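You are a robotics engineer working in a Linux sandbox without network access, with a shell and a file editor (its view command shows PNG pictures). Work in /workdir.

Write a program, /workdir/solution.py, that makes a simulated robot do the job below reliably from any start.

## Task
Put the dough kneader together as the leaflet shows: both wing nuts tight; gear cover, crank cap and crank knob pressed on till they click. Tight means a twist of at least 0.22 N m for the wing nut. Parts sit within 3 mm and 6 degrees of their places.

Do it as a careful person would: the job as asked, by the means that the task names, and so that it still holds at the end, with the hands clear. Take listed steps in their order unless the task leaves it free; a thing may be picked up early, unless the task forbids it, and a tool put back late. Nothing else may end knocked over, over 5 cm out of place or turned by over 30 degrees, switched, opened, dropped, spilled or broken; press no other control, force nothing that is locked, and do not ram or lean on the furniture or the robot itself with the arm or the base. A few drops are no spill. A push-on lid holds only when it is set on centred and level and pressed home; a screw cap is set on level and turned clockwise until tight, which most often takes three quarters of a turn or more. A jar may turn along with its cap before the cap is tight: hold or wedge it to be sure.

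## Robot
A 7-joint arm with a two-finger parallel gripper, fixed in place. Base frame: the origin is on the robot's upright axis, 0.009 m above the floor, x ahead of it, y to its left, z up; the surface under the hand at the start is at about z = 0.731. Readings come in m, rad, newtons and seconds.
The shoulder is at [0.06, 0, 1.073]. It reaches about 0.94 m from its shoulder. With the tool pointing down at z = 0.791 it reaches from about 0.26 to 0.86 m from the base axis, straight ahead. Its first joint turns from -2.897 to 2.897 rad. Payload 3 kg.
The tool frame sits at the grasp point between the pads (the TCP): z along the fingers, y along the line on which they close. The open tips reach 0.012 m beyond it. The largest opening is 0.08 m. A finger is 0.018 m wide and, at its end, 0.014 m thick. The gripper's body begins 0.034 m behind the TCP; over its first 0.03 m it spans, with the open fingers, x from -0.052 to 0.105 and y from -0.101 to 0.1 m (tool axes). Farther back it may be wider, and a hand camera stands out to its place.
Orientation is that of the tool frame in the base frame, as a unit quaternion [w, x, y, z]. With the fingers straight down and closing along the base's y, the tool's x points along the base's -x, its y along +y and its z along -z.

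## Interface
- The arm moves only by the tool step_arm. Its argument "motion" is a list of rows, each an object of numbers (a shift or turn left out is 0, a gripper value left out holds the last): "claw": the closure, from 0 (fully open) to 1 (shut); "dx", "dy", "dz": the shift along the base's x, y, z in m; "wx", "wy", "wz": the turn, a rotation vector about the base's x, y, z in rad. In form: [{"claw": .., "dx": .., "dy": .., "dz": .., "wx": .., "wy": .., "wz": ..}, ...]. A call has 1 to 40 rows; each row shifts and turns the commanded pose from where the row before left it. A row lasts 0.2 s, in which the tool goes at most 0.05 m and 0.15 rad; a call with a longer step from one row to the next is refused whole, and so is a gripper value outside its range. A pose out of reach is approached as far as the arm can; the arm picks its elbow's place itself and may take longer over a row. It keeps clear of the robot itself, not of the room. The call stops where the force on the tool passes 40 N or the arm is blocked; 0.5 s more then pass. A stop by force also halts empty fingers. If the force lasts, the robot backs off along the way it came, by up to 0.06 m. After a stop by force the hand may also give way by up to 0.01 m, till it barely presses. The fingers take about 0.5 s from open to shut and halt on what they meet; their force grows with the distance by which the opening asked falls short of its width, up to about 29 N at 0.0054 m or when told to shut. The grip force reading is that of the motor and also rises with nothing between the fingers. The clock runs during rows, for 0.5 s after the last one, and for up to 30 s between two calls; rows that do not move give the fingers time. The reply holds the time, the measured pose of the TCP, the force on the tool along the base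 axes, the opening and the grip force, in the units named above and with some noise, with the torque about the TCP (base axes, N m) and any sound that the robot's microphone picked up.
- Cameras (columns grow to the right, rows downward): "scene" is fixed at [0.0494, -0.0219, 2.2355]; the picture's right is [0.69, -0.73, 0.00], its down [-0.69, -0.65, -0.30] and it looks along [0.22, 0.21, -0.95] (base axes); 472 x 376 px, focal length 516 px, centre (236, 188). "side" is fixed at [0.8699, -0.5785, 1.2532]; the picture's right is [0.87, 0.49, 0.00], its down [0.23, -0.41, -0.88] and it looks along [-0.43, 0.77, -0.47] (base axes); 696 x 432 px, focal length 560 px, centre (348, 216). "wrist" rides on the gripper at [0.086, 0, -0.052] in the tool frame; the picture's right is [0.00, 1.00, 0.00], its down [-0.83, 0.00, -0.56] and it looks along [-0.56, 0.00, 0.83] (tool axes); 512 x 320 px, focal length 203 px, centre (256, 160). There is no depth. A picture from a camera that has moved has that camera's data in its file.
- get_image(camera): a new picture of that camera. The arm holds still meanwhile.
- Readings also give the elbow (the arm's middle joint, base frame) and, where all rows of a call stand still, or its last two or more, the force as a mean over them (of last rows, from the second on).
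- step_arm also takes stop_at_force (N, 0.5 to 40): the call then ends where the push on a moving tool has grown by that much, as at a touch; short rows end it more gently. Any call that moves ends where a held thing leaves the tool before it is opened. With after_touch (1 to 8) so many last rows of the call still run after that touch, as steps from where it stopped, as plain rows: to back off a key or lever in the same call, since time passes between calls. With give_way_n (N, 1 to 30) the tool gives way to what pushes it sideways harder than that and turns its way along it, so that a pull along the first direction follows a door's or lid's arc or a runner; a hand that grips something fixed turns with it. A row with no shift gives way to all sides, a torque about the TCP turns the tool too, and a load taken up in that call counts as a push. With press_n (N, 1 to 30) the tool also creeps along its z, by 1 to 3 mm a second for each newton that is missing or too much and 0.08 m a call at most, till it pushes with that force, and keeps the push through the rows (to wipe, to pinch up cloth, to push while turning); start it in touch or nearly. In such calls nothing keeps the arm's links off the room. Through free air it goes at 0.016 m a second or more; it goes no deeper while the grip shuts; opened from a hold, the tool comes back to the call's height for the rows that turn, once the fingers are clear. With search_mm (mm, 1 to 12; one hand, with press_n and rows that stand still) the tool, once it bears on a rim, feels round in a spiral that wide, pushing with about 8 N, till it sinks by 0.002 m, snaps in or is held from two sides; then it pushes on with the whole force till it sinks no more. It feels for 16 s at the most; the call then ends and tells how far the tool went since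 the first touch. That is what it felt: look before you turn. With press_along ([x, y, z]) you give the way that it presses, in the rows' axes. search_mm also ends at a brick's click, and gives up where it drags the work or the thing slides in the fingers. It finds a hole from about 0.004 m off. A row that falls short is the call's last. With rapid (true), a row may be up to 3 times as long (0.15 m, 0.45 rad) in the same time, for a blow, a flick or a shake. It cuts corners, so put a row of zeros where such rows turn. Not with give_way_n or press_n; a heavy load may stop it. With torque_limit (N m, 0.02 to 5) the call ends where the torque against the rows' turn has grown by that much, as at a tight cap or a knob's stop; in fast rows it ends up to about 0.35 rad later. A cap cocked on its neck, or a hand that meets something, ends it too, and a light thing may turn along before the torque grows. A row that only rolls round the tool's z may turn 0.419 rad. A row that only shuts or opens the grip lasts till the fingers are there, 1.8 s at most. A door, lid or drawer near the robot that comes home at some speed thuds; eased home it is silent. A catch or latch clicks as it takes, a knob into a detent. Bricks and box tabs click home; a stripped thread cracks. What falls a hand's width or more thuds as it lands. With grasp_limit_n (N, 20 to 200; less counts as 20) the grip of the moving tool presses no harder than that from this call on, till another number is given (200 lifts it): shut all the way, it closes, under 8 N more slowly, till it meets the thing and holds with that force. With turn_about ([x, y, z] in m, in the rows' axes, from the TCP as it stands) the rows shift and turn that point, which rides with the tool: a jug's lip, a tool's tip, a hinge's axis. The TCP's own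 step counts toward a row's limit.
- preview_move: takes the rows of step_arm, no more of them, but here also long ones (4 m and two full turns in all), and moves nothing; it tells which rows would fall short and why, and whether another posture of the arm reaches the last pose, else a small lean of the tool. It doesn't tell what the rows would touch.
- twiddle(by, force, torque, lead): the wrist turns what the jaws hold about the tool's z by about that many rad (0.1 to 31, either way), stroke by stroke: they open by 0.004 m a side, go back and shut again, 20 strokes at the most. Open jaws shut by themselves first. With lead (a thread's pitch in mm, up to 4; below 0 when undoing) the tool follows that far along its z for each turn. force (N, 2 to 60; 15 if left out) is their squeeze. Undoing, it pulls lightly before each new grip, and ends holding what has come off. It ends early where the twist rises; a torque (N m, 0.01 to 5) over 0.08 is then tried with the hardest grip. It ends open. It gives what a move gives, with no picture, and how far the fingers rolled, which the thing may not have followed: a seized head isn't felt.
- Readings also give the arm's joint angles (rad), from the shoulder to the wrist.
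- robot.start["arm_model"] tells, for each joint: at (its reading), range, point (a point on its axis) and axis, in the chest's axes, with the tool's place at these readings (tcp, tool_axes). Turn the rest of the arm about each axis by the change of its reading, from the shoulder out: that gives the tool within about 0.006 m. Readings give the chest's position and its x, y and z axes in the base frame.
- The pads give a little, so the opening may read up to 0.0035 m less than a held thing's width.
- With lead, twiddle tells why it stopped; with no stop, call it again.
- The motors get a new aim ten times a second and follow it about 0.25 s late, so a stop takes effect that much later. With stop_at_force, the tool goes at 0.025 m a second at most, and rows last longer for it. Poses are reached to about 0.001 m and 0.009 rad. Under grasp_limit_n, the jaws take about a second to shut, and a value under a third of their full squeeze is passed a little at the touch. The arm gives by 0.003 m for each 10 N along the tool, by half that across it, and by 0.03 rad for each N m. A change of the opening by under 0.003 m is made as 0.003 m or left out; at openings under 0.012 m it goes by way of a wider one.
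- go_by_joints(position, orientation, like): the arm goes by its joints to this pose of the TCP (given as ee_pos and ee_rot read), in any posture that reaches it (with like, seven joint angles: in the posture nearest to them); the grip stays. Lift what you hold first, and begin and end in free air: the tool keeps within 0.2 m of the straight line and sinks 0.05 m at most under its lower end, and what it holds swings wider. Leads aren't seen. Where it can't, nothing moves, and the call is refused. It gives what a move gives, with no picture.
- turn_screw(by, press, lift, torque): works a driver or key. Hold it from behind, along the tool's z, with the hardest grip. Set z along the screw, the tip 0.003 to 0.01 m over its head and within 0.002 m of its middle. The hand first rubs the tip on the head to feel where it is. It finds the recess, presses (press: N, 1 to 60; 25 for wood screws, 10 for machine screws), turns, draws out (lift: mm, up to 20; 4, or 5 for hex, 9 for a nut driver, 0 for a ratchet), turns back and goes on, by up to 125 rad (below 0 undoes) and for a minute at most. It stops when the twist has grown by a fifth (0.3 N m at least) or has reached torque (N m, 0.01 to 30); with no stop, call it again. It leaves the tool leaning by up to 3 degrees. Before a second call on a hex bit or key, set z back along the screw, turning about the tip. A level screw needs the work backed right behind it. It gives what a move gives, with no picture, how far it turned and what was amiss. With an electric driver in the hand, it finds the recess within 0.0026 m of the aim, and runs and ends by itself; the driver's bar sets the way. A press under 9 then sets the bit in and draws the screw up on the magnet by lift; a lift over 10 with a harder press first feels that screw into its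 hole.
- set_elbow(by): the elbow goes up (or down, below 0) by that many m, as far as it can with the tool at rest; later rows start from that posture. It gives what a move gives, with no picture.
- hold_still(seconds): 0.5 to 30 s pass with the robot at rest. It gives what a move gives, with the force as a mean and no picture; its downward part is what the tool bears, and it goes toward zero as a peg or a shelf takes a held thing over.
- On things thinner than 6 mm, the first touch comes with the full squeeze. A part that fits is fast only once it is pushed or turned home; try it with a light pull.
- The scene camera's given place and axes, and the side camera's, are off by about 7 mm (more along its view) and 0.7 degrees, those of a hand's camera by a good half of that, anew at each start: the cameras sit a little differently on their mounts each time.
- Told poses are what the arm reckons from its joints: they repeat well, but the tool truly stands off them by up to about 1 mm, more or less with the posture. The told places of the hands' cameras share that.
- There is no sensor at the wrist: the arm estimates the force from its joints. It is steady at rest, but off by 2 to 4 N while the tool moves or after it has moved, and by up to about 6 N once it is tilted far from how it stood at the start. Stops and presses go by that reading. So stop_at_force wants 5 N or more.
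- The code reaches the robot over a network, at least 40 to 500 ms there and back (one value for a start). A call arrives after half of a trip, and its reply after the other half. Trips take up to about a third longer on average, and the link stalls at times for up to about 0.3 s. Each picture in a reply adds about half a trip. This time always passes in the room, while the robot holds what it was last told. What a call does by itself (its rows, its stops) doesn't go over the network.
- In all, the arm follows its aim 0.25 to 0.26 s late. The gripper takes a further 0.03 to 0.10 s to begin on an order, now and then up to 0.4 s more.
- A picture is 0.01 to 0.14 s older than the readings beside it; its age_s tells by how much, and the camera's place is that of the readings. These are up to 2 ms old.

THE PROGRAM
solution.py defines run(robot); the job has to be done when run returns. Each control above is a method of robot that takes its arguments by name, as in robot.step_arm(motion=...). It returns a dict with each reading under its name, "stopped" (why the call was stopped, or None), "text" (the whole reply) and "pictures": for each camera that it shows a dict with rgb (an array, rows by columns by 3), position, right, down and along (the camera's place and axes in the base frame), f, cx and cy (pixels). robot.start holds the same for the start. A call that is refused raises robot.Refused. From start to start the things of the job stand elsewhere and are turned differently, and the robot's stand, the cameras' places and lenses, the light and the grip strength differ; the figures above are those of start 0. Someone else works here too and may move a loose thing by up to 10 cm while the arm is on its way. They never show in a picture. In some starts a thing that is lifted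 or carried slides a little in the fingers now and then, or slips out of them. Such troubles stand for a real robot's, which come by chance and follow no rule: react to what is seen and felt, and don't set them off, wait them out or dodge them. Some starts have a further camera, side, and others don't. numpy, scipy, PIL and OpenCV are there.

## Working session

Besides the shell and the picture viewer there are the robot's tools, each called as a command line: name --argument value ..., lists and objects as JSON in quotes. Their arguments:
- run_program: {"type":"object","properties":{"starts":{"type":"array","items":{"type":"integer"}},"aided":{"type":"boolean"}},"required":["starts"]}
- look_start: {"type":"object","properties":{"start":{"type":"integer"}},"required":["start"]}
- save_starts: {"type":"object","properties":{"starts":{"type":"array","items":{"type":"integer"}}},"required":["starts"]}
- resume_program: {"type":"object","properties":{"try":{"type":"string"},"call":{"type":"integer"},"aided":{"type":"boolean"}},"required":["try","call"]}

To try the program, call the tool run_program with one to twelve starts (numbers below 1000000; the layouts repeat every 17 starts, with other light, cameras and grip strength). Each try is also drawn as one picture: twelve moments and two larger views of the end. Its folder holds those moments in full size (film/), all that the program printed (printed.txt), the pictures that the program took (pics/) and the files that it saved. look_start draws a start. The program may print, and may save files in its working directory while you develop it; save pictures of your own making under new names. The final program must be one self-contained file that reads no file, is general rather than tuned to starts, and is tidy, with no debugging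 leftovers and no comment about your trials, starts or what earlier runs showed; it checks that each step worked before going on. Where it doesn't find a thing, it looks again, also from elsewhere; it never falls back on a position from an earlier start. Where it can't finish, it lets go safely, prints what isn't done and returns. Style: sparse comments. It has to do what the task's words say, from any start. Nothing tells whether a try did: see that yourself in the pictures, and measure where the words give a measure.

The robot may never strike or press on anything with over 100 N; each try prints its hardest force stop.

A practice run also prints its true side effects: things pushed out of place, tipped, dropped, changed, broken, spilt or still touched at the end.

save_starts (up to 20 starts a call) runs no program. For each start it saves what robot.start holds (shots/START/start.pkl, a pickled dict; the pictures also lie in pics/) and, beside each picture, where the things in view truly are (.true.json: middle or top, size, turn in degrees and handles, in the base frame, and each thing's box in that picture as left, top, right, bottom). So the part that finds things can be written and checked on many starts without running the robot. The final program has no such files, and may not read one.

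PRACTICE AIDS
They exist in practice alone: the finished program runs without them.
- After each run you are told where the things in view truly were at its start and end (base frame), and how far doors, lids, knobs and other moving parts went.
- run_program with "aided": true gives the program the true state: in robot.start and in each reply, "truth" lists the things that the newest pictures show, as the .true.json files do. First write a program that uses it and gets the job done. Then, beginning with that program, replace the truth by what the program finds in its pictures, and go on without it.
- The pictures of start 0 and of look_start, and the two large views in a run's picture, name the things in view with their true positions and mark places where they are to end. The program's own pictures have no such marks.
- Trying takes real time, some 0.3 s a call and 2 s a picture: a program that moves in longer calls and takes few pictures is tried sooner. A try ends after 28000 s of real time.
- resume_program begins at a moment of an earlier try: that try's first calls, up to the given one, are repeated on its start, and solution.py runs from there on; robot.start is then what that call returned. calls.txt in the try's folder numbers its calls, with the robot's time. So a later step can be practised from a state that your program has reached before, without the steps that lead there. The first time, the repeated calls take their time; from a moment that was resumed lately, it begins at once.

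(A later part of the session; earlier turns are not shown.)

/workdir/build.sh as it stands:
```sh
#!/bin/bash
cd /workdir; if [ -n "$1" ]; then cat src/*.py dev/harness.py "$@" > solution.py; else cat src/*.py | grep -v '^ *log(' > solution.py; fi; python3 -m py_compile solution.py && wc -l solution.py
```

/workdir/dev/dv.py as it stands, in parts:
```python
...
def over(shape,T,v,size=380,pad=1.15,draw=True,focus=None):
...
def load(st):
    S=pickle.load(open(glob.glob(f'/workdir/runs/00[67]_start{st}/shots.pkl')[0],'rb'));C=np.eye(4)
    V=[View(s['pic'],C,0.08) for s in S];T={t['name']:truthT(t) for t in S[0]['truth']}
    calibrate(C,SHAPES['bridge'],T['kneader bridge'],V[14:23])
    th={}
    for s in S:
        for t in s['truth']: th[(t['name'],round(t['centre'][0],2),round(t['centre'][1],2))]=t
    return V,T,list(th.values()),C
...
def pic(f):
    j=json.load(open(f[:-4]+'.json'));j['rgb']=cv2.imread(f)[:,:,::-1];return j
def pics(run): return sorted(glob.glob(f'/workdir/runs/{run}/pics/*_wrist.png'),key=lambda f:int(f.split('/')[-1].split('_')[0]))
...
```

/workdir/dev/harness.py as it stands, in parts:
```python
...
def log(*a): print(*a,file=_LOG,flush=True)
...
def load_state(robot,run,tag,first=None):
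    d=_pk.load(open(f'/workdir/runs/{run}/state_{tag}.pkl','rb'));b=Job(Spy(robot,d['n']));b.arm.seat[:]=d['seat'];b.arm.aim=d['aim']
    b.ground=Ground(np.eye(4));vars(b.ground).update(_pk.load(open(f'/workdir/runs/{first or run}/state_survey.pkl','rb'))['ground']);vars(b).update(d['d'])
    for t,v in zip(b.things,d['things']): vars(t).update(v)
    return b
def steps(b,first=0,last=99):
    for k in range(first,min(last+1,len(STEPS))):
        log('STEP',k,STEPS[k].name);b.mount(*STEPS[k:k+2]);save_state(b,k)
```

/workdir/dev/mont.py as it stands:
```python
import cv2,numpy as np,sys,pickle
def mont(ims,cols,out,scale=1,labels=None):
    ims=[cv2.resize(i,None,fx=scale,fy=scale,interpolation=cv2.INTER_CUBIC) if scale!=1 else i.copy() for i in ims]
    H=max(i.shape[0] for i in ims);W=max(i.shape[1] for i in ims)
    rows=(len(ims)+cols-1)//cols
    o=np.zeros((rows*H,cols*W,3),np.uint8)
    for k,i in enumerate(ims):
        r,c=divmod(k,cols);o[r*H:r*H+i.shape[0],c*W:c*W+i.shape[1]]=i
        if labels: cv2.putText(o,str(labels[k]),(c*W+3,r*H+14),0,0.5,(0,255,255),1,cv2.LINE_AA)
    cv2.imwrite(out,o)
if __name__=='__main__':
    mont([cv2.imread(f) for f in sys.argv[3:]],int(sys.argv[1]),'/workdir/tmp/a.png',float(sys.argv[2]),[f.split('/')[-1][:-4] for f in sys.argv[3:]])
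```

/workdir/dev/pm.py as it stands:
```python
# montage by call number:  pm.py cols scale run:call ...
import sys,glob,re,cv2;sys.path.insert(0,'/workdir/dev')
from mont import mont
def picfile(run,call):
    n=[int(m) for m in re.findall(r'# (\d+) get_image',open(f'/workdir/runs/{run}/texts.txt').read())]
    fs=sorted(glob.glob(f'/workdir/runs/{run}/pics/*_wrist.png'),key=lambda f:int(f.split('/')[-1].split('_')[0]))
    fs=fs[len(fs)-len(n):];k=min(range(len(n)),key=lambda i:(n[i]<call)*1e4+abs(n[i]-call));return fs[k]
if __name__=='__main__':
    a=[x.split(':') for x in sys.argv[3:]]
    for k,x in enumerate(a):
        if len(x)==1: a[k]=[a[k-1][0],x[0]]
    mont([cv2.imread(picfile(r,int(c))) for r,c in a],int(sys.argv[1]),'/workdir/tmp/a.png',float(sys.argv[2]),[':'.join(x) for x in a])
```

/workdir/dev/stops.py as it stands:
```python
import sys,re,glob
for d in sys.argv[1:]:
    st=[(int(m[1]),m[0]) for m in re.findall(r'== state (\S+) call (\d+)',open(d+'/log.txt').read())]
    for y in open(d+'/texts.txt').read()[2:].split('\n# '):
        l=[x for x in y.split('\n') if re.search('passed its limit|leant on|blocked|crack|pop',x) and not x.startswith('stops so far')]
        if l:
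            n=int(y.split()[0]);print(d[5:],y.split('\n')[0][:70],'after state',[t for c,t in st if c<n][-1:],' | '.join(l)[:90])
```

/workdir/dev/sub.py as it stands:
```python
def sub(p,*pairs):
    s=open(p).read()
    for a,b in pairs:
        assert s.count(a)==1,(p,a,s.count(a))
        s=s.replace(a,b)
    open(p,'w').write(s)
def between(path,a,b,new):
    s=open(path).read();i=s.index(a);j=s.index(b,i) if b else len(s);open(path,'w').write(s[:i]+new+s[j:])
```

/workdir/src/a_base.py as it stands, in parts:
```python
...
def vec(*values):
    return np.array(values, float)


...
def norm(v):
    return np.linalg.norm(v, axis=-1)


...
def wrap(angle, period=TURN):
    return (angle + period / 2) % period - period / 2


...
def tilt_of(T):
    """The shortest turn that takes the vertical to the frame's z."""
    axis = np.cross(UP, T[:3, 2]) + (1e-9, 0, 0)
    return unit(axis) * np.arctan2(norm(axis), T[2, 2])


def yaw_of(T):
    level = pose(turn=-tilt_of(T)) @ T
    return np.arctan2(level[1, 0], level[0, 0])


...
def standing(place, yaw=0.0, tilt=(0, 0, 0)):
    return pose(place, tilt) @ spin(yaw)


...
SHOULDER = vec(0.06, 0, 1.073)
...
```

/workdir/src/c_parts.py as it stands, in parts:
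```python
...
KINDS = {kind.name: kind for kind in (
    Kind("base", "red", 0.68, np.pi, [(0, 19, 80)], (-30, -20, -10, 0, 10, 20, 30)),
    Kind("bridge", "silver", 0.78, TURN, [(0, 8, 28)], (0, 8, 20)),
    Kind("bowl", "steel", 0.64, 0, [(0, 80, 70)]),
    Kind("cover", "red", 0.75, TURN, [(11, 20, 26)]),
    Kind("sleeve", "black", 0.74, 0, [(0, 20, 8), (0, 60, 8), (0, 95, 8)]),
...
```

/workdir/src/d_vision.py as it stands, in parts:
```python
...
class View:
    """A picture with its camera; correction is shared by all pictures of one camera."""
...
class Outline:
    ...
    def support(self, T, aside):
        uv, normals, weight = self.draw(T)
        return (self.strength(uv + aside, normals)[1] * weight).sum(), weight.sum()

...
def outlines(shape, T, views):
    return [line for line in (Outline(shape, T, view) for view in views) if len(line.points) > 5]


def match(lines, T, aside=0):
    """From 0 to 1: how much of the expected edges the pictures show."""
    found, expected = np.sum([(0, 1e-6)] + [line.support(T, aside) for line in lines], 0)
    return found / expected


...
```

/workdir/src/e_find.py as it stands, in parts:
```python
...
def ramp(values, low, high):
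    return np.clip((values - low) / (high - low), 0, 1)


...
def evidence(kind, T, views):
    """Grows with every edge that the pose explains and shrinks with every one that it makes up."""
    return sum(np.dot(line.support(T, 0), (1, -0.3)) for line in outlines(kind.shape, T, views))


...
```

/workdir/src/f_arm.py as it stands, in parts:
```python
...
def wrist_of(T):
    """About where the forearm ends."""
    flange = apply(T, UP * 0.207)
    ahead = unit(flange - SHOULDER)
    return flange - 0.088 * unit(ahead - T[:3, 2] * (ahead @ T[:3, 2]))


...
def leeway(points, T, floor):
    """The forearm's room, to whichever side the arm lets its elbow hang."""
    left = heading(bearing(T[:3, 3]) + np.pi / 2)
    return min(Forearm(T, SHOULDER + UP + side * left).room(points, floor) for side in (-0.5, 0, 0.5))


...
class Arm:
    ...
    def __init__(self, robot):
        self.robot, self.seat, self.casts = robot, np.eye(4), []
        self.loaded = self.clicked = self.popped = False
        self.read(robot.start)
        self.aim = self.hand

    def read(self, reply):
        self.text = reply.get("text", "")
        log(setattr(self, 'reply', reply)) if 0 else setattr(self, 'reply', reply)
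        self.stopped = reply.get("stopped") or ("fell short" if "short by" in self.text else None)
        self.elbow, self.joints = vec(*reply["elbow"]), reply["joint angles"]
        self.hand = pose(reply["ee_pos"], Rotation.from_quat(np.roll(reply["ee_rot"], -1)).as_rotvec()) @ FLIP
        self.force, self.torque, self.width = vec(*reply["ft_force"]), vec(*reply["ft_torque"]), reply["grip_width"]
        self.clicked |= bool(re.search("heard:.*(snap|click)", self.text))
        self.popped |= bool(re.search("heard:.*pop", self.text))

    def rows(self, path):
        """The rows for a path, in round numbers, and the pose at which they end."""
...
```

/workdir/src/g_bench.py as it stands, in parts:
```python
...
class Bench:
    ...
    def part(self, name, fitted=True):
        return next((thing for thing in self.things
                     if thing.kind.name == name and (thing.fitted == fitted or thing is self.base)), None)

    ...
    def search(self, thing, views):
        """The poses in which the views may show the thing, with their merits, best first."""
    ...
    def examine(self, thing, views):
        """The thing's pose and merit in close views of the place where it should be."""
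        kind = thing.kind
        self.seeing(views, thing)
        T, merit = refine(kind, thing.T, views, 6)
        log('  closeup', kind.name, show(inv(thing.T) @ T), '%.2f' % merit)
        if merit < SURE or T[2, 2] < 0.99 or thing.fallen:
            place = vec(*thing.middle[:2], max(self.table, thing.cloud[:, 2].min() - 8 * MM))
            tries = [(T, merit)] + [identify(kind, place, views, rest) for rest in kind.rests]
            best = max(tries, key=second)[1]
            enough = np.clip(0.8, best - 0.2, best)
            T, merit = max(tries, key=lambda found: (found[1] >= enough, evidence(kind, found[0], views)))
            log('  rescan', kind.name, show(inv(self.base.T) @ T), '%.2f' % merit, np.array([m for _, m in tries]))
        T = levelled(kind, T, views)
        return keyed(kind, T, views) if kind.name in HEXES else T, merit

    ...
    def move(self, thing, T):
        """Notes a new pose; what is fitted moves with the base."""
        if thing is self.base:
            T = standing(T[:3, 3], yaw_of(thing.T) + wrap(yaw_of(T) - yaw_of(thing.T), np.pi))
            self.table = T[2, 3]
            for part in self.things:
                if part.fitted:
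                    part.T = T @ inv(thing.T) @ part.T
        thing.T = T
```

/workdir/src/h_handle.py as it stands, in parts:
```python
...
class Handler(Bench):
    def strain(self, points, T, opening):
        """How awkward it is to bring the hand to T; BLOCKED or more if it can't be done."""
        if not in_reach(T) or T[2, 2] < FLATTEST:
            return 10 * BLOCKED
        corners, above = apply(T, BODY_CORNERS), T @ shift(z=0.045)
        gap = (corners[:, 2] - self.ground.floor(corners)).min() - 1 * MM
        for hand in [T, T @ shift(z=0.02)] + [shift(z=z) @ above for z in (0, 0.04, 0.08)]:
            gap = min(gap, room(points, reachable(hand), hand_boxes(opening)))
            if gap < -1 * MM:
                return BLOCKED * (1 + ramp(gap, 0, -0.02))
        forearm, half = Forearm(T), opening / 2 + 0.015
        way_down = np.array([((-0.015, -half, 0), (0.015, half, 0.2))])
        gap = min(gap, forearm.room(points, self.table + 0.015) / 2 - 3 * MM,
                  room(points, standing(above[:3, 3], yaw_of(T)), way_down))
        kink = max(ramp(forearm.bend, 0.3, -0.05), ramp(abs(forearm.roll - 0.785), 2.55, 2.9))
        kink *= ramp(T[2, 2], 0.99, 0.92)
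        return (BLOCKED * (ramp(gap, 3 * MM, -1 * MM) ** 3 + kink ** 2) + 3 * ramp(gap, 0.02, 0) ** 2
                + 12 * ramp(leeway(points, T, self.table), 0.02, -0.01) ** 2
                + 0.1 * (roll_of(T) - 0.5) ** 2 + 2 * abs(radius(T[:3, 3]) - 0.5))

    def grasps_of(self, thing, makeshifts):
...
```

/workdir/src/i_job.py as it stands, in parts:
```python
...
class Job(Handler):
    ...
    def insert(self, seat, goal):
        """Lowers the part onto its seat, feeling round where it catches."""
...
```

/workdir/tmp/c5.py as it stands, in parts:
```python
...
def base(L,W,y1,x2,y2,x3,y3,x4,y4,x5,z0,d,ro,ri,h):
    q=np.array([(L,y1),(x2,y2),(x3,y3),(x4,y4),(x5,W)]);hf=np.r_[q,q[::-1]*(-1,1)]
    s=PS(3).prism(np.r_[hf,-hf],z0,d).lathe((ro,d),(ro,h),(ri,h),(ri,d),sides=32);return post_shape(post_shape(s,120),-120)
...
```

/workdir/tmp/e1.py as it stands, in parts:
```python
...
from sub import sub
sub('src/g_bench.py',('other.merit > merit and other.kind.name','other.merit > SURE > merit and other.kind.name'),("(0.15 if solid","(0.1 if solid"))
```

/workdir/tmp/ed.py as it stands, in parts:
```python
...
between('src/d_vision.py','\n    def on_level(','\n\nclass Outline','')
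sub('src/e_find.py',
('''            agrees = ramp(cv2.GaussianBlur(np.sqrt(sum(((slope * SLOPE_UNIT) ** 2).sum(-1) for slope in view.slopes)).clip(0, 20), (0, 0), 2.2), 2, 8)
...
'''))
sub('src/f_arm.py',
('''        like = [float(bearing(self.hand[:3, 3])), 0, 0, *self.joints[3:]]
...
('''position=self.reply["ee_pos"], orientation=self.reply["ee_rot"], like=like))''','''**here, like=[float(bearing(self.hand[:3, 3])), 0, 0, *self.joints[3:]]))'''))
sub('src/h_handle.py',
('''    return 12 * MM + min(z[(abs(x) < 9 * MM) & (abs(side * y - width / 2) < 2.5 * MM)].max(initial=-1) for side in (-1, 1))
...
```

```bash
cd /workdir; cat > tmp/ev2.py <<'E'
import sys;sys.path.insert(0,'dev')
from dv import *
R=pickle.load(open('tmp/ev.pkl','rb'));ims=[]
import collections
print(collections.Counter(r[2] for r in R))
def differ(kind,A,B):
    d=A[:3,2]@B[:3,2]
    return (abs(d) if kind.name in('washer','sleeve') else d)<0.9
P=float(sys.argv[1]);marg=[]
for run,k,name,seat,tries in R:
    kind=KINDS[name];best=max(t[1] for t in tries);enough=np.clip(0.8,best-0.2,best)
    old=max(tries,key=lambda t:(t[1]>=enough,t[2]))
    sc=lambda t:t[3][0]-P*t[3][1]
    new=max(tries,key=lambda t:(t[1]>=best-0.2,sc(t)))
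    others=[t for t in tries if differ(kind,t[0],new[0])]
    if others: marg.append((name,max(sc(t) for t in others)/sc(new),max(t[2] for t in others)/new[2]))
    if differ(kind,old[0],new[0]):
        print(run,k,name,[('%.0f'%np.degrees(norm(tilt_of(t[0]))),'%.2f'%t[1],'%.0f'%t[2],'%.0f'%sc(t)) for t in (old,new)])
        V=[View(pic(f),seat,0.08) for f in pics(run)[k:k+3]]
        ims.append(np.hstack([over(kind.shape,t[0],v,200,1.4) for t in (old,new) for v in V]))
for n in sorted({m[0] for m in marg}):
    a=np.array([m[1:] for m in marg if m[0]==n]);print(n,len(a),'new',np.sort(a[:,0])[::-1][:6],'old',np.sort(a[:,1])[::-1][:6])
cv2.imwrite('tmp/w.png',np.vstack(ims[:8]))
E
python3 tmp/ev2.py 0.2
```

```text
Counter({'nut': 92, 'crank': 42, 'pinion': 15, 'blade': 14, 'gear': 14, 'sleeve': 13, 'rod': 13, 'dripper': 11, 'shaft': 9, 'knob': 8, 'washer': 7, 'cap': 7, 'bush': 7, 'cover': 3})
056_start140 324 cap [('12', '0.88', '191', '52'), ('85', '0.86', '181', '130')]
blade 14 new [-0.08 -0.08 -0.1  -0.12 -0.12 -0.13] old [ 0.01 -0.01 -0.02 -0.02 -0.03 -0.03]
bush 7 new [0.38 0.34 0.32 0.22 0.19 0.15] old [0.64 0.55 0.48 0.48 0.46 0.44]
cap 7 new [0.91 0.8  0.77 0.73 0.65 0.47] old [1.05 0.92 0.78 0.78 0.78 0.76]
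cover 3 new [0.63 0.63 0.61] old [0.72 0.7  0.66]
crank 42 new [0.73 0.66 0.63 0.59 0.59 0.59] old [0.87 0.86 0.84 0.8  0.78 0.74]
dripper 11 new [0.68 0.58 0.47 0.1  0.04 0.03] old [0.52 0.52 0.51 0.33 0.23 0.2 ]
gear 14 new [0.61 0.6  0.57 0.56 0.54 0.54] old [0.53 0.51 0.5  0.49 0.47 0.46]
knob 8 new [ 0.6   0.49  0.17  0.13 -0.02 -0.02] old [0.64 0.63 0.25 0.18 0.11 0.1 ]
nut 92 new [0.59 0.46 0.3  0.29 0.29 0.28] old [0.7  0.59 0.56 0.55 0.55 0.54]
pinion 15 new [-0.02 -0.09 -0.11 -0.14 -0.15 -0.15] old [ 0.07 -0.   -0.05 -0.06 -0.09 -0.1 ]
rod 13 new [ 0.35  0.24 -0.16 -0.18 -0.22 -0.27] old [ 0.91  0.68  0.02 -0.04 -0.12 -0.17]
shaft 9 new [ 0.5   0.45  0.37  0.18  0.04 -0.08] old [ 1.01  0.94  0.78  0.76  0.48 -0.08]
sleeve 13 new [0.78 0.49 0.43 0.41 0.39 0.08] old [0.76 0.59 0.56 0.46 0.4  0.12]
```

View /workdir/tmp/w.png

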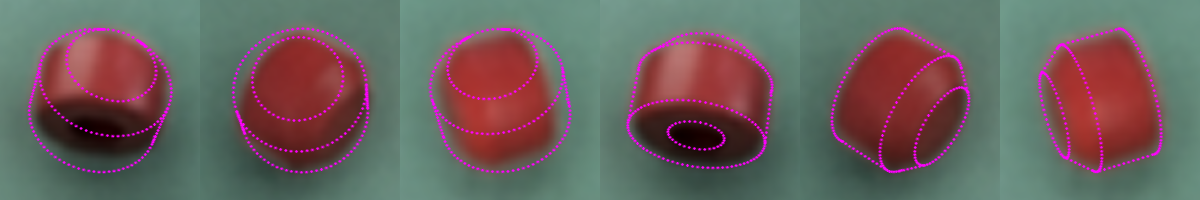

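```bash
cd /workdir; cat > tmp/wd.py <<'E'
import glob,re
n=0
for f in sorted(glob.glob('runs/0[3-5]*/log.txt')):
    L=open(f).read().split('\n');name=w=c=None
    for i,l in enumerate(L):
        if m:=re.match(r'  grasp (\w+).* w (\d+) (\w+)',l): name,w,d=m[1],int(m[2]),m[3];c=None
        if m:=re.match(r'  closed \S+ (0\.\d+)',l): c=float(m[1])*1000;n+=1;k=0;said=False
        if c and (m:=re.match(r'   track .* (0\.\d+)$',l)):
            k+=1
            if abs(float(m[1])*1000-c)>1.8 and not said:
                said=True
                nxt=next((x[:50] for x in L[i:] if x.startswith(('TROUBLE','  PLACED','  spot'))),'')
                print(f[5:-8],i,name,w,d,c,'track',k,m[1],nxt)
print(n)
E
python3 tmp/wd.py
```

```text
035_start82 346 pinion 15 True 13.899999999999999 track 1 0.0091   PLACED pinion [-0.34  0.39  1.21] 5.733180390096
035_start88 206 washer 16 True 14.0 track 4 0.0073   PLACED washer [ 0.3   0.09 -1.09] 5.729667214097
042_start109 137 bridge 58 True 57.7 track 1 0.0065 TROUBLE the part slipped out of the fingers 
042_start111 150 bridge 58 True 57.7 track 1 0.0056 TROUBLE the part slipped out of the fingers 
056_start140 482 cap 18 True 16.8 track 3 0.0115   PLACED cap [ 1.26 -0.06 -5.41] 15.71997528697704
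1625
```

```bash
cd /workdir; sed -n 342,362p runs/035_start82/log.txt | cut -c1-170; echo; sed -n 196,214p runs/035_start88/log.txt | cut -c1-170; echo; sed -n 134,146p runs/042_start109/log.txt | cut -c1-170
```

```text
  closeup pinion [-0.02 -0.31 -0.09] yaw -0.3 tilt [ 0. -0.] 1.03
   keyed [ -0.21  23.79 -12.21  11.79 -24.21] [0.56 0.56 0.55 0.56]
  grasp pinion -0.4 [  0.   0. -39.] yaw 30.0 tilt [0. 0.] cost 1.0 roll 0.12 lean 0 w 15 True
  in place pinion [ 0.2   0.11 -0.01] yaw -0.2 tilt [ 0. -0.] 1.33
  closed 10.0 0.0139 [ 1.1 -0.7 -1.1] [ 0.26  0.49 -0.19] yaw 0.1 tilt [-0.1  0. ]
   track [ 0.07 -0.77 -7.09] yaw 1.2 tilt [-0.4 -0.4] [0.28 0.27 0.28 0.34 0.25 0.24] 0.0091
   track [ -0.24  -1.41 -16.6 ] yaw -3.5 tilt [-1.7  0.5] [0.25 0.24 0.32 0.43 0.35 0.29] 0.0091
  in place bridge [ 0.04 -0.05  0.16] yaw 0.0 tilt [ 0. -0.] 1.11
   track [  0.16  -1.01 -18.89] yaw -0.8 tilt [-2.  -0.8] [0.25 0.27 0.48 0.48 0.48 0.39] 0.0091
  settled [ 0.01 -0.09 24.79] yaw -0.1 tilt [-0.  -0.3] [0. 0. 0.]
  lower 0 [-0.07 -0.82 -0.21] yaw -0.1 tilt [0.1 0. ] [-0.1 -0.1  1.3] stopped in row 16: the force on the tool
   track [ -0.03  -0.54 -18.83] yaw 0.6 tilt [-1.9 -0.5] [0.26 0.33 0.44 0.27 0.44 0.44] 0.0091
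  press 8 [-0.56 -0.63 -0.22] yaw 1.2 tilt [0.3 0.5] [ 0.3 -1.1  8.1] 
  review base [ 0.65  0.1  -0.34] yaw -0.4 tilt [0. 0.] 0.90
  review bridge [  0.03  -0.72 124.69] yaw 0.4 tilt [ 0. -0.]
   keyed [  2.87  26.87  -9.13  14.87 -21.13] [0.5 0.5 0.5 0.5]
  review pinion [ 32.54  -0.32 134.21] yaw -170.3 tilt [0. 0.] 0.82
  PLACED pinion [-0.34  0.39  1.21] 5.7331803900969994e-08 0.8205977544579055
== state 12 call 846 pic 282 t 1815.6 cpu 170 MB 264 11:04:48
STEP 13 cover None
  closeup cover [-0.09 -0.24  0.24] yaw 0.1 tilt [ 0. -0.] 0.99

  closeup washer [ 0.06 -0.49  1.11] yaw 15.0 tilt [ 0. -0.] 1.21
  rescan washer [ 243.72 -124.45    8.58] yaw 66.0 tilt [ 0. -0.] 1.21 [1.21 1.21]
  grasp washer 25.2 [ -0.   0. -13.] yaw -87.8 tilt [ 0. -0.] cost 25.6 roll 1.43 lean 0 w 16 True
  in place washer [-0.39 -0.09 -0.03] yaw -0.0 tilt [0. 0.] 1.05
  closed 0.6 0.014 [ 0.5 -0.6  5.8] [ 0.11 -0.73 -1.3 ] yaw 0.0 tilt [0. 0.]
   track [ 0.01  0.21 -0.77] yaw 0.0 tilt [0.1 0.2] [0.88 0.88 0.88 0.89 0.88 0.88] 0.014
   track [ 0.    0.24 -0.84] yaw 0.0 tilt [ 0.1 -0.4] [0.95 0.95 0.95 0.95 0.95 0.95] 0.014
  in place bridge [-0.25 -0.14  0.02] yaw -0.0 tilt [0. 0.] 1.04
   track [-0.01  0.19 -0.88] yaw -0.0 tilt [-0. -1.] [0.56 0.45 0.56 0.35 0.36 0.57] 0.014
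  settled [ 0.01  0.13 12.23] yaw 0.1 tilt [0.  0.2] [0. 0. 0.]
  lower 0 [0.17 0.08 3.83] yaw 0.1 tilt [-0.3 -0.1] [ 0.6 -0.2  1.2] 
   track [-0.01  0.01 -1.52] yaw -0.0 tilt [-0.   0.1] [0.4  0.4  0.41 0.   0.4  0.19] 0.0073
  review base [ 0.13 -0.11 -0.12] yaw -0.1 tilt [0. 0.] 0.77
  review bridge [ -0.87  -0.09 124.82] yaw 0.3 tilt [0. 0.]
  review washer [120.13   0.28 131.91] yaw 30.0 tilt [ 0. -0.] 0.78
  PLACED washer [ 0.3   0.09 -1.09] 5.729667214097119e-08 0.77583383347941
== state 7 call 425 pic 149 t 926.8 cpu 87 MB 265 10:48:04
STEP 8 nut None
  review base [-0.02  0.11  0.3 ] yaw 0.1 tilt [0. 0.] 0.81

  closeup bridge [ 0.41  0.02 -0.45] yaw 0.0 tilt [0. 0.] 1.02
  grasp bridge 0.3 [-0. -0. -8.] yaw -0.0 tilt [0. 0.] cost 0.0 roll 0.90 lean 0 w 58 True
  in place bridge [-0.46 -0.15 -0.11] yaw -0.0 tilt [ 0. -0.] 1.17
  closed 10.0 0.0577 [-1.5 -0.6 -1.8] [-0.14  0.21  0.21] yaw -0.0 tilt [ 0. -0.]
   track [ 0.07  0.15 -5.55] yaw 0.2 tilt [ 0.1 -0.5] [0.11 0.13 0.11 0.17 0.17 0.14] 0.0065
TROUBLE the part slipped out of the fingers 
  review base [0.07 0.1  0.09] yaw -0.1 tilt [0. 0.] 0.74
  closeup bridge [-0.92 -1.94  3.65] yaw 0.8 tilt [ 0. -0.] 0.12
  rescan bridge [-13.41 -54.93 152.4 ] yaw -25.1 tilt [-163.7   31.7] 0.24 [0.12 0.14 0.16 0.23 0.18 0.24 0.13]
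  searched bridge [('[391.17  -4.67  19.38] yaw 89.1 tilt [ 0. -0.]', '0.97')]
  closeup bridge [ 0.56  0.89 -0.06] yaw -0.0 tilt [0. 0.] 1.01
  rescan bridge [390.29  -4.1   19.32] yaw 89.1 tilt [ 0. -0.] 1.01 [1.01 1.01 0.9  0.33 0.22 0.33 0.9 ]
  grasp bridge 0.3 [ 0.  0. -8.] yaw 0.0 tilt [ 0. -0.] cost 0.0 roll 0.89 lean 0 w 58 True
```

```bash
cd /workdir; cp -r src bak/src_056; cat > tmp/e.py <<'E'
import sys;sys.path.insert(0,'dev')
from sub import sub
sub('src/e_find.py',('''    return sum(np.dot(line.support(T, 0), (1, -0.3)) for line in outlines(kind.shape, T, views))
''','''    total = 0
    for line in outlines(kind.shape, T, views):
        line.search(T, 1)
        total += ((line.quality * np.exp(-line.offsets ** 2)).max(1) - 0.2) @ line.weight
    return total
'''))
sub('src/g_bench.py',('''            best = max(tries, key=second)[1]
            enough = np.clip(0.8, best - 0.2, best)
            T, merit = max(tries, key=lambda found: (found[1] >= enough, evidence(kind, found[0], views)))
''','''            merit = max(tries, key=second)[1]
            T = max((T for T, own in tries if own > merit - 0.2), key=lambda T: evidence(kind, T, views))
'''),
('''        """Notes a new pose; what is fitted moves with the base."""
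        if thing is self.base:
            T = standing(T[:3, 3], yaw_of(thing.T) + wrap(yaw_of(T) - yaw_of(thing.T), np.pi))
            self.table = T[2, 3]
''','''        """Notes a new pose; what is fitted moves with the base, whose level shows badly under the bridge."""
        if thing is self.base:
            self.table = self.table if self.part("bridge") else T[2, 3]
            T = standing(vec(*T[:2, 3], self.table), yaw_of(thing.T) + wrap(yaw_of(T) - yaw_of(thing.T), np.pi))
'''))
sub('src/f_arm.py',('self.loaded = self.clicked = self.popped = False','self.loaded = self.clicked = self.popped = self.cramped = False'),
('''        self.popped |= bool(re.search("heard:.*pop", self.text))
''','''        self.popped |= bool(re.search("heard:.*pop", self.text))
        self.cramped |= "robot's body" in self.text
'''))
sub('src/h_handle.py',('''                + 12 * ramp(leeway(points, T, self.table), 0.02, -0.01) ** 2
''','''                + 12 * ramp(leeway(points, T, self.table), 0.02, -0.01) ** 2
                + (30 * ramp(norm(wrist_of(T) - SHOULDER), 0.27, 0.22) if self.arm.cramped else 0)
'''))
E
python3 tmp/e.py; grep -l "robot's body" runs/0[45]*/texts.txt; grep -n "== state 13" runs/056_start58/log.txt; grep -n -B3 -A14 "^# 654 " runs/056_start58/texts.txt | cut -c1-200 | grep -v chest; grep -n "call 6[0-9][0-9]\|TROUBLE\|travel stopped" runs/056_start58/log.txt | cut -c1-200 | head
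```

```text
runs/054_start143/texts.txt
runs/056_start143/texts.txt
runs/056_start24/texts.txt
runs/056_start58/texts.txt
352:== state 13 call 758 pic 231 t 1385.5 cpu 94 MB 263 22:36:15
6646-joints allow a turn about the tool's z of: [2.793, -2.967]
6649:# 654 step_arm {'motion': 3} 
6650- t: 1189.6
6651-ee_pos: [0.2066, 0.429, 0.8854]
6652-ee_rot: [-0.01, 0.819, -0.574, -0.014]
6653-ft_force: [1.0, -1.0, 2.3]
6654-ft_torque: [0.05, 0.24, 0.17]
6655-grip_width: 0.035
6656-grasp_force: 0.0
6657-joint angles: [0.693, 0.065, 0.538, 2.573, -0.024, 0.489, -0.668]
6658-elbow: [0.103, 0.091, 1.3842]
6659-joints allow a turn about the tool's z of: [2.793, -2.967]
6662-stops so far: 1, the hardest at 40 N
6663-stopped in row 2: the force on the tool passed its limit at 40 N (the readings are from after the stop); the commanded pose is now the measured one
269:== state 9 call 618 pic 184 t 1124.9 cpu 82 MB 263 22:31:23
291:== state 10 call 661 pic 198 t 1201.6 cpu 87 MB 263 22:32:47
312:== state 11 call 697 pic 209 t 1268.2 cpu 89 MB 263 22:34:26
360:   travel stopped out of reach, approached as far as the arm can: row 18 (row 18: the arm would meet the robot's body; short by 0.008 m and 0.0 rad) [0.25 0.05 7.76] yaw -0.1 tilt [0.2 0.1] [2.368
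363:TROUBLE something is in the way of the fingers out of reach, approached as far as the arm can: row 1 (row 1: the arm would meet the robot's body; short by 0.008 m and 0.0 rad)
370:   travel stopped out of reach, approached as far as the arm can: row 18 (row 18: the arm would meet the robot's body; short by 0.007 m and 0.0 rad) [0.21 0.03 7.78] yaw 0.0 tilt [0.2 0.3] [2.562,
373:TROUBLE something is in the way of the fingers out of reach, approached as far as the arm can: row 1 (row 1: the arm would meet the robot's body; short by 0.008 m and 0.0 rad)
380:   travel stopped out of reach, approached as far as the arm can: row 18 (row 18: the arm would meet the robot's body; short by 0.007 m and 0.0 rad) [0.7  0.21 6.8 ] yaw -0.0 tilt [0.2 0. ] [2.417
383:TROUBLE something is in the way of the fingers out of reach, approached as far as the arm can: row 1 (row 1: the arm would meet the robot's body; short by 0.007 m and 0.0 rad)
389:   travel stopped out of reach, approached as far as the arm can: row 4 (row 4: the arm would meet the robot's body; short by 0.003 m and 0.0 rad) [-0.08 -0.4   7.27] yaw 0.1 tilt [-0.   0.1] [2.2
```

```bash
cd /workdir; sed -n 270,291p runs/056_start58/log.txt | cut -c1-170; sed -n '/^# 651 /,/^# 656 /p' runs/056_start58/texts.txt | grep "^#\|ee_pos\|force\|width\|stopped" | cut -c1-140; python3 dev/stops.py runs/05[16]_* runs/04[24]_* 2>&1 | tail -20 | cut -c1-200
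```

```text
STEP 10 bush None
  review base [0.01 0.5  0.47] yaw 0.0 tilt [ 0. -0.] 0.85
  review bridge [  0.55  -0.12 124.63] yaw -0.4 tilt [-0.3  0.1]
  review shaft [-0.6   0.44 30.29] yaw -62.9 tilt [ 0. -0.] 0.86
  closeup bush [ 0.17  0.23 -1.13] yaw -7.2 tilt [0. 0.] 1.03
  grasp bush -0.9 [ -0.   0. -21.] yaw -62.5 tilt [ 0. -0.] cost 0.0 roll 0.01 lean 0 w 26 True
  in place bush [ 0.1   0.69 -0.14] yaw 0.0 tilt [ 0. -0.] 1.08
  closed 10.0 0.0248 [ 1.2 -0.4  2. ] [-0.05  0.14  0.36] yaw -0.1 tilt [0.1 0.2]
   track [0.31 0.03 0.3 ] yaw 0.0 tilt [ 0.1 -1.7] [0.75 0.75 0.75 0.25 0.75 0.75] 0.0248
   track [0.58 0.09 0.07] yaw 0.0 tilt [-0.1 -1.8] [0.72 0.72 0.74 0.4  0.74 0.73] 0.0248
  in place bridge [-0.17 -0.26  0.2 ] yaw 0.1 tilt [ 0. -0.] 1.05
   track [ 0.26 -0.03  0.86] yaw -0.0 tilt [-0.   1.4] [0.77 0.78 0.79 0.32 0.78 0.79] 0.0248
  settled [-0.64  1.34 37.65] yaw 0.0 tilt [-0.   0.1] [-1.01  0.79  0.  ]
  lower 0 [0.57 0.91 0.25] yaw 0.0 tilt [ 0.5 -0.2] [-0.5 -0.8  0.9] stopped in row 19: the force on the tool
   track [0.12 0.08 1.08] yaw -0.0 tilt [0.1 3.8] [0.7  0.64 0.7  0.42 0.7  0.7 ] 0.0248
  press 12 [0.28 0.2  0.38] yaw 0.1 tilt [-1.5  0.9] [-1.5 -3.7 11.3] 
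  review base [ 0.14 -0.1  -0.03] yaw 0.0 tilt [0. 0.] 0.84
  review bridge [  0.42  -0.11 124.63] yaw -0.4 tilt [-0.3  0.1]
  review bush [ -0.88   0.02 125.55] yaw 43.9 tilt [-4.5  3.1] 0.89
  review shaft [-0.72  0.57 30.4 ] yaw -65.2 tilt [ 0. -0.] 0.69
  PLACED bush [-0.4   1.19  0.49] 5.508239414948505 0.893450596019419
== state 10 call 661 pic 198 t 1201.6 cpu 87 MB 263 22:32:47
# 651 step_arm {'motion': 19, 'stop_at_force': 7} 
ee_pos: [0.2068, 0.4281, 0.8857]
ft_force: [-0.5, -0.8, 0.9]
grip_width: 0.0248
grasp_force: 36.1
stopped in row 19: the force on the tool changed by as much as was asked; the commanded pose now lies on the row's line, as far along as the
# 652 get_image {'camera': 'wrist'} 
# 653 step_arm {'motion': 6, 'press_n': 12, 'press_along': [0, 0, -1]} 
ee_pos: [0.2069, 0.4284, 0.8856]
ft_force: [-1.5, -3.7, 11.3]
mean force: [-1.61, -3.59, 10.87]
grip_width: 0.0248
grasp_force: 36.7
# 654 step_arm {'motion': 3} 
ee_pos: [0.2066, 0.429, 0.8854]
ft_force: [1.0, -1.0, 2.3]
grip_width: 0.035
grasp_force: 0.0
stopped in row 2: the force on the tool passed its limit at 40 N (the readings are from after the stop); the commanded pose is now the measu
# 655 step_arm {'motion': 5} 
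ee_pos: [0.2065, 0.4281, 0.9118]
ft_force: [1.3, 0.8, 2.5]
grip_width: 0.035
grasp_force: 0.0
# 656 step_arm {'motion': 14, 'rapid': True} 
051_start129 701 step_arm {'motion': 6, 'press_n': 5, 'press_along': [0, 0, -1]}  after state ['9'] stopped in row 4: the force on the tool passed its limit at 40 N (the readings are from af
056_start143 744 step_arm {'motion': 15, 'rapid': True}  after state ['13'] stopped in row 8: the arm was blocked (arm near the robot's body); the commanded pose is n
056_start58 654 step_arm {'motion': 3}  after state ['9'] stopped in row 2: the force on the tool passed its limit at 40 N (the readings are from af
056_start58 1096 step_arm {'motion': 7, 'stop_at_force': 7}  after state ['13'] stopped in row 5: the force on the tool passed its limit at 40 N (the readings are from af
```

```bash
cd /workdir; cat > tmp/res.py <<'E'
def run(robot):
    b=load_state(robot,'056_start58',13);b.arm.aim=b.arm.hand
    steps(b,14)
E
./build.sh tmp/res.py
```

```text
2178 solution.py
```

resume_program --try "056_start58" --call 758

```text
start 58: the program ran to its end; ended at 1824 s after 216 calls; force stops 1, the hardest at 40 N; side effects: none; picture: runs/058_start58/film.png
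truly, at the start (base frame, m): kneader base middle [0.207, 0.429, 0.811], turned -12.0 degrees; kneader bowl middle [-0.164, 0.598, 0.793], turned 157.0 degrees; drive shaft middle [0.007, 0.47, 0.813], turned -13.0 degrees; dough blade middle [-0.186, 0.382, 0.773], turned 103.0 degrees; pillar sleeve middle [0.036, 0.597, 0.8], turned -13.0 degrees; pillar sleeve middle [0.021, 0.534, 0.8], turned -13.0 degrees; kneader bridge middle [0.588, 0.342, 0.774], turned 77.0 degrees; post washer middle [0.432, 0.244, 0.757], turned -13.0 degrees; brass bush middle [0.517, 0.348, 0.756], turned -13.0 degrees; large gear middle [0.542, 0.48, 0.757], turned -13.0 degrees; steel pinion middle [0.557, 0.635, 0.768], turned 159.0 degrees; kneader crank middle [0.611, 0.61, 0.753], turned 78.0 degrees; breaker rod middle [-0.081, 0.378, 0.788], turned -13.0 degrees; water dripper middle [-0.037, 0.292, 0.762], turned -96.0 degrees; wing nut middle [0.168, 0.28, 0.749], turned -88.0 degrees; wing nut middle [0.706, 0.374, 0.749], turned 45.0 degrees
truly, at the end (base frame, m): kneader base middle [0.207, 0.428, 0.811], turned -12.0 degrees; kneader bowl middle [0.206, 0.429, 0.805], turned 143.0 degrees; drive shaft middle [0.206, 0.429, 0.835], turned -80.0 degrees; dough blade middle [0.209, 0.439, 0.799], turned 100.0 degrees; pillar sleeve middle [0.324, 0.402, 0.812], turned -11.0 degrees; pillar sleeve middle [0.09, 0.453, 0.812], turned 7.0 degrees; kneader bridge middle [0.207, 0.428, 0.879], turned -13.0 degrees; brass bush middle [0.206, 0.429, 0.873], turned 56.0 degrees; large gear middle [0.206, 0.43, 0.89], turned 102.0 degrees; steel pinion middle [0.24, 0.42, 0.902], turned -11.0 degrees; kneader crank middle [0.271, 0.414, 0.921], turned -11.0 degrees; breaker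 rod middle [0.152, 0.441, 0.848], turned 2.0 degrees; water dripper middle [0.28, 0.411, 0.879], turned 102.0 degrees; wing nut middle [0.324, 0.402, 0.883], turned -2.0 degrees; wing nut middle [0.089, 0.453, 0.883], turned 176.0 degrees; gear cover middle [0.217, 0.425, 0.888], turned -13.0 degrees
Setback: the arm was stopped on its way.
```

```bash
cd /workdir; grep "STEP\|grasp\|TROUBLE\|PLACED\|round\|SOUND\|lower" runs/058_start58/log.txt | cut -c1-150
```

```text
STEP 14 dripper
  grasp dripper -1.9 [ -0.    0.  -46.5] yaw -158.6 tilt [0. 0.] cost 0.0 roll 0.57 lean 2 w 35 True
   go round out of reach, approached as far as the arm can: row 12 (row 12: the arm would meet the robot's body; short by 0.004 m and 0.0 rad) [1.962,
   went round  [1.972, -0.752, -0.079, 2.761, -0.051, 1.159, -0.529]
TROUBLE the arm was stopped on its way out of reach, approached as far as the arm can: row 17 (row 17: the arm would meet the robot's body; short by 0
  grasp dripper 2.4 [  9.84   0.   -45.21] yaw -168.5 tilt [  0. -15.] cost 2.6 roll 0.77 lean 16 w 35 True
   go round out of reach, approached as far as the arm can: row 7 (row 7: the arm would meet the robot's body; short by 0.001 m and 0.122 rad) [2.311,
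   went round  [0.173, 1.227, 2.155, 2.519, -0.834, 1.871, 0.155]
  lower 0 [0.59 0.   0.71] yaw 0.2 tilt [-0.3 -0.2] [ 0.9 -0.8  3.8] stopped in row 13: the force on the tool
  PLACED dripper [-1.68 -0.05  0.82] 5.728689970797657e-08 1.0030073793545107
STEP 15 rod
  grasp rod -1.2 [  0.   0. -83.] yaw -147.4 tilt [0. 0.] cost 0.0 roll 0.42 lean 1 w 18 True
  lower 0 [ 0.15  0.95 -0.23] yaw 0.0 tilt [ 0.1 -0.2] [ 0.1 -0.4  7.9] 
  PLACED rod [-0.22  0.64  0.07] 5.727724766741927e-08 1.2004698403993612
STEP 16 crank
  grasp crank -0.9 [  0.    0.  -14.5] yaw 0.0 tilt [ 0. -0.] cost 0.0 roll 0.54 lean 0 w 22 True
  lower 0 [-0.17  0.28  0.35] yaw 0.0 tilt [ 0.1 -0.3] [ 1.1 -0.2  4.1] stopped in row 14: the force on the tool
  PLACED crank [-0.04 -0.3   0.41] 5.057745516874099 0.959866477052475
STEP 17 knob
  grasp knob -0.3 [  0.   0. -27.] yaw -147.3 tilt [0. 0.] cost 0.0 roll 1.48 lean 0 w 26 True
  lower 0 [ 0.11  0.68 -0.35] yaw -0.3 tilt [0.4 0. ] [ 3.3 -0.6  6.6] 
   SOUND 926 heard: snap
  PLACED knob [0.79 0.65 1.19] 5.935352070681204 0.9898873198956597
STEP 18 cap
  grasp cap 4.2 [ -0.84  -0.   -14.51] yaw -146.2 tilt [0. 8.] cost 3.0 roll 1.98 lean 8 w 18 True
  lower 0 [-0.15  0.21  1.47] yaw -0.1 tilt [0.1 0.1] [ 0.7 -0.7  3.8] stopped in row 8: the force on the tool 
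   SOUND 964 heard: snap
  PLACED cap [-0.25 -0.03  0.28] 5.729859008078535e-08 0.769641285465722
```

```bash
cd /workdir; ls runs | tail -3; cp -r src bak/src_058; ./build.sh && python3 dev/lint.py; grep -n "log(\|pickle\|open(" solution.py | head; md5sum solution.py
```

```text
056_start58
057_start58
058_start58
2102 solution.py
unused def run
unused in _between {'self'}
never read {'_'}
undefined set()
610:    r, g, b = cv2.split(np.log(cv2.GaussianBlur(view.rgb, (0, 0), 0.6) + np.float32(8)))
126fa39416954027107d83e0721fe8d9  solution.py
```

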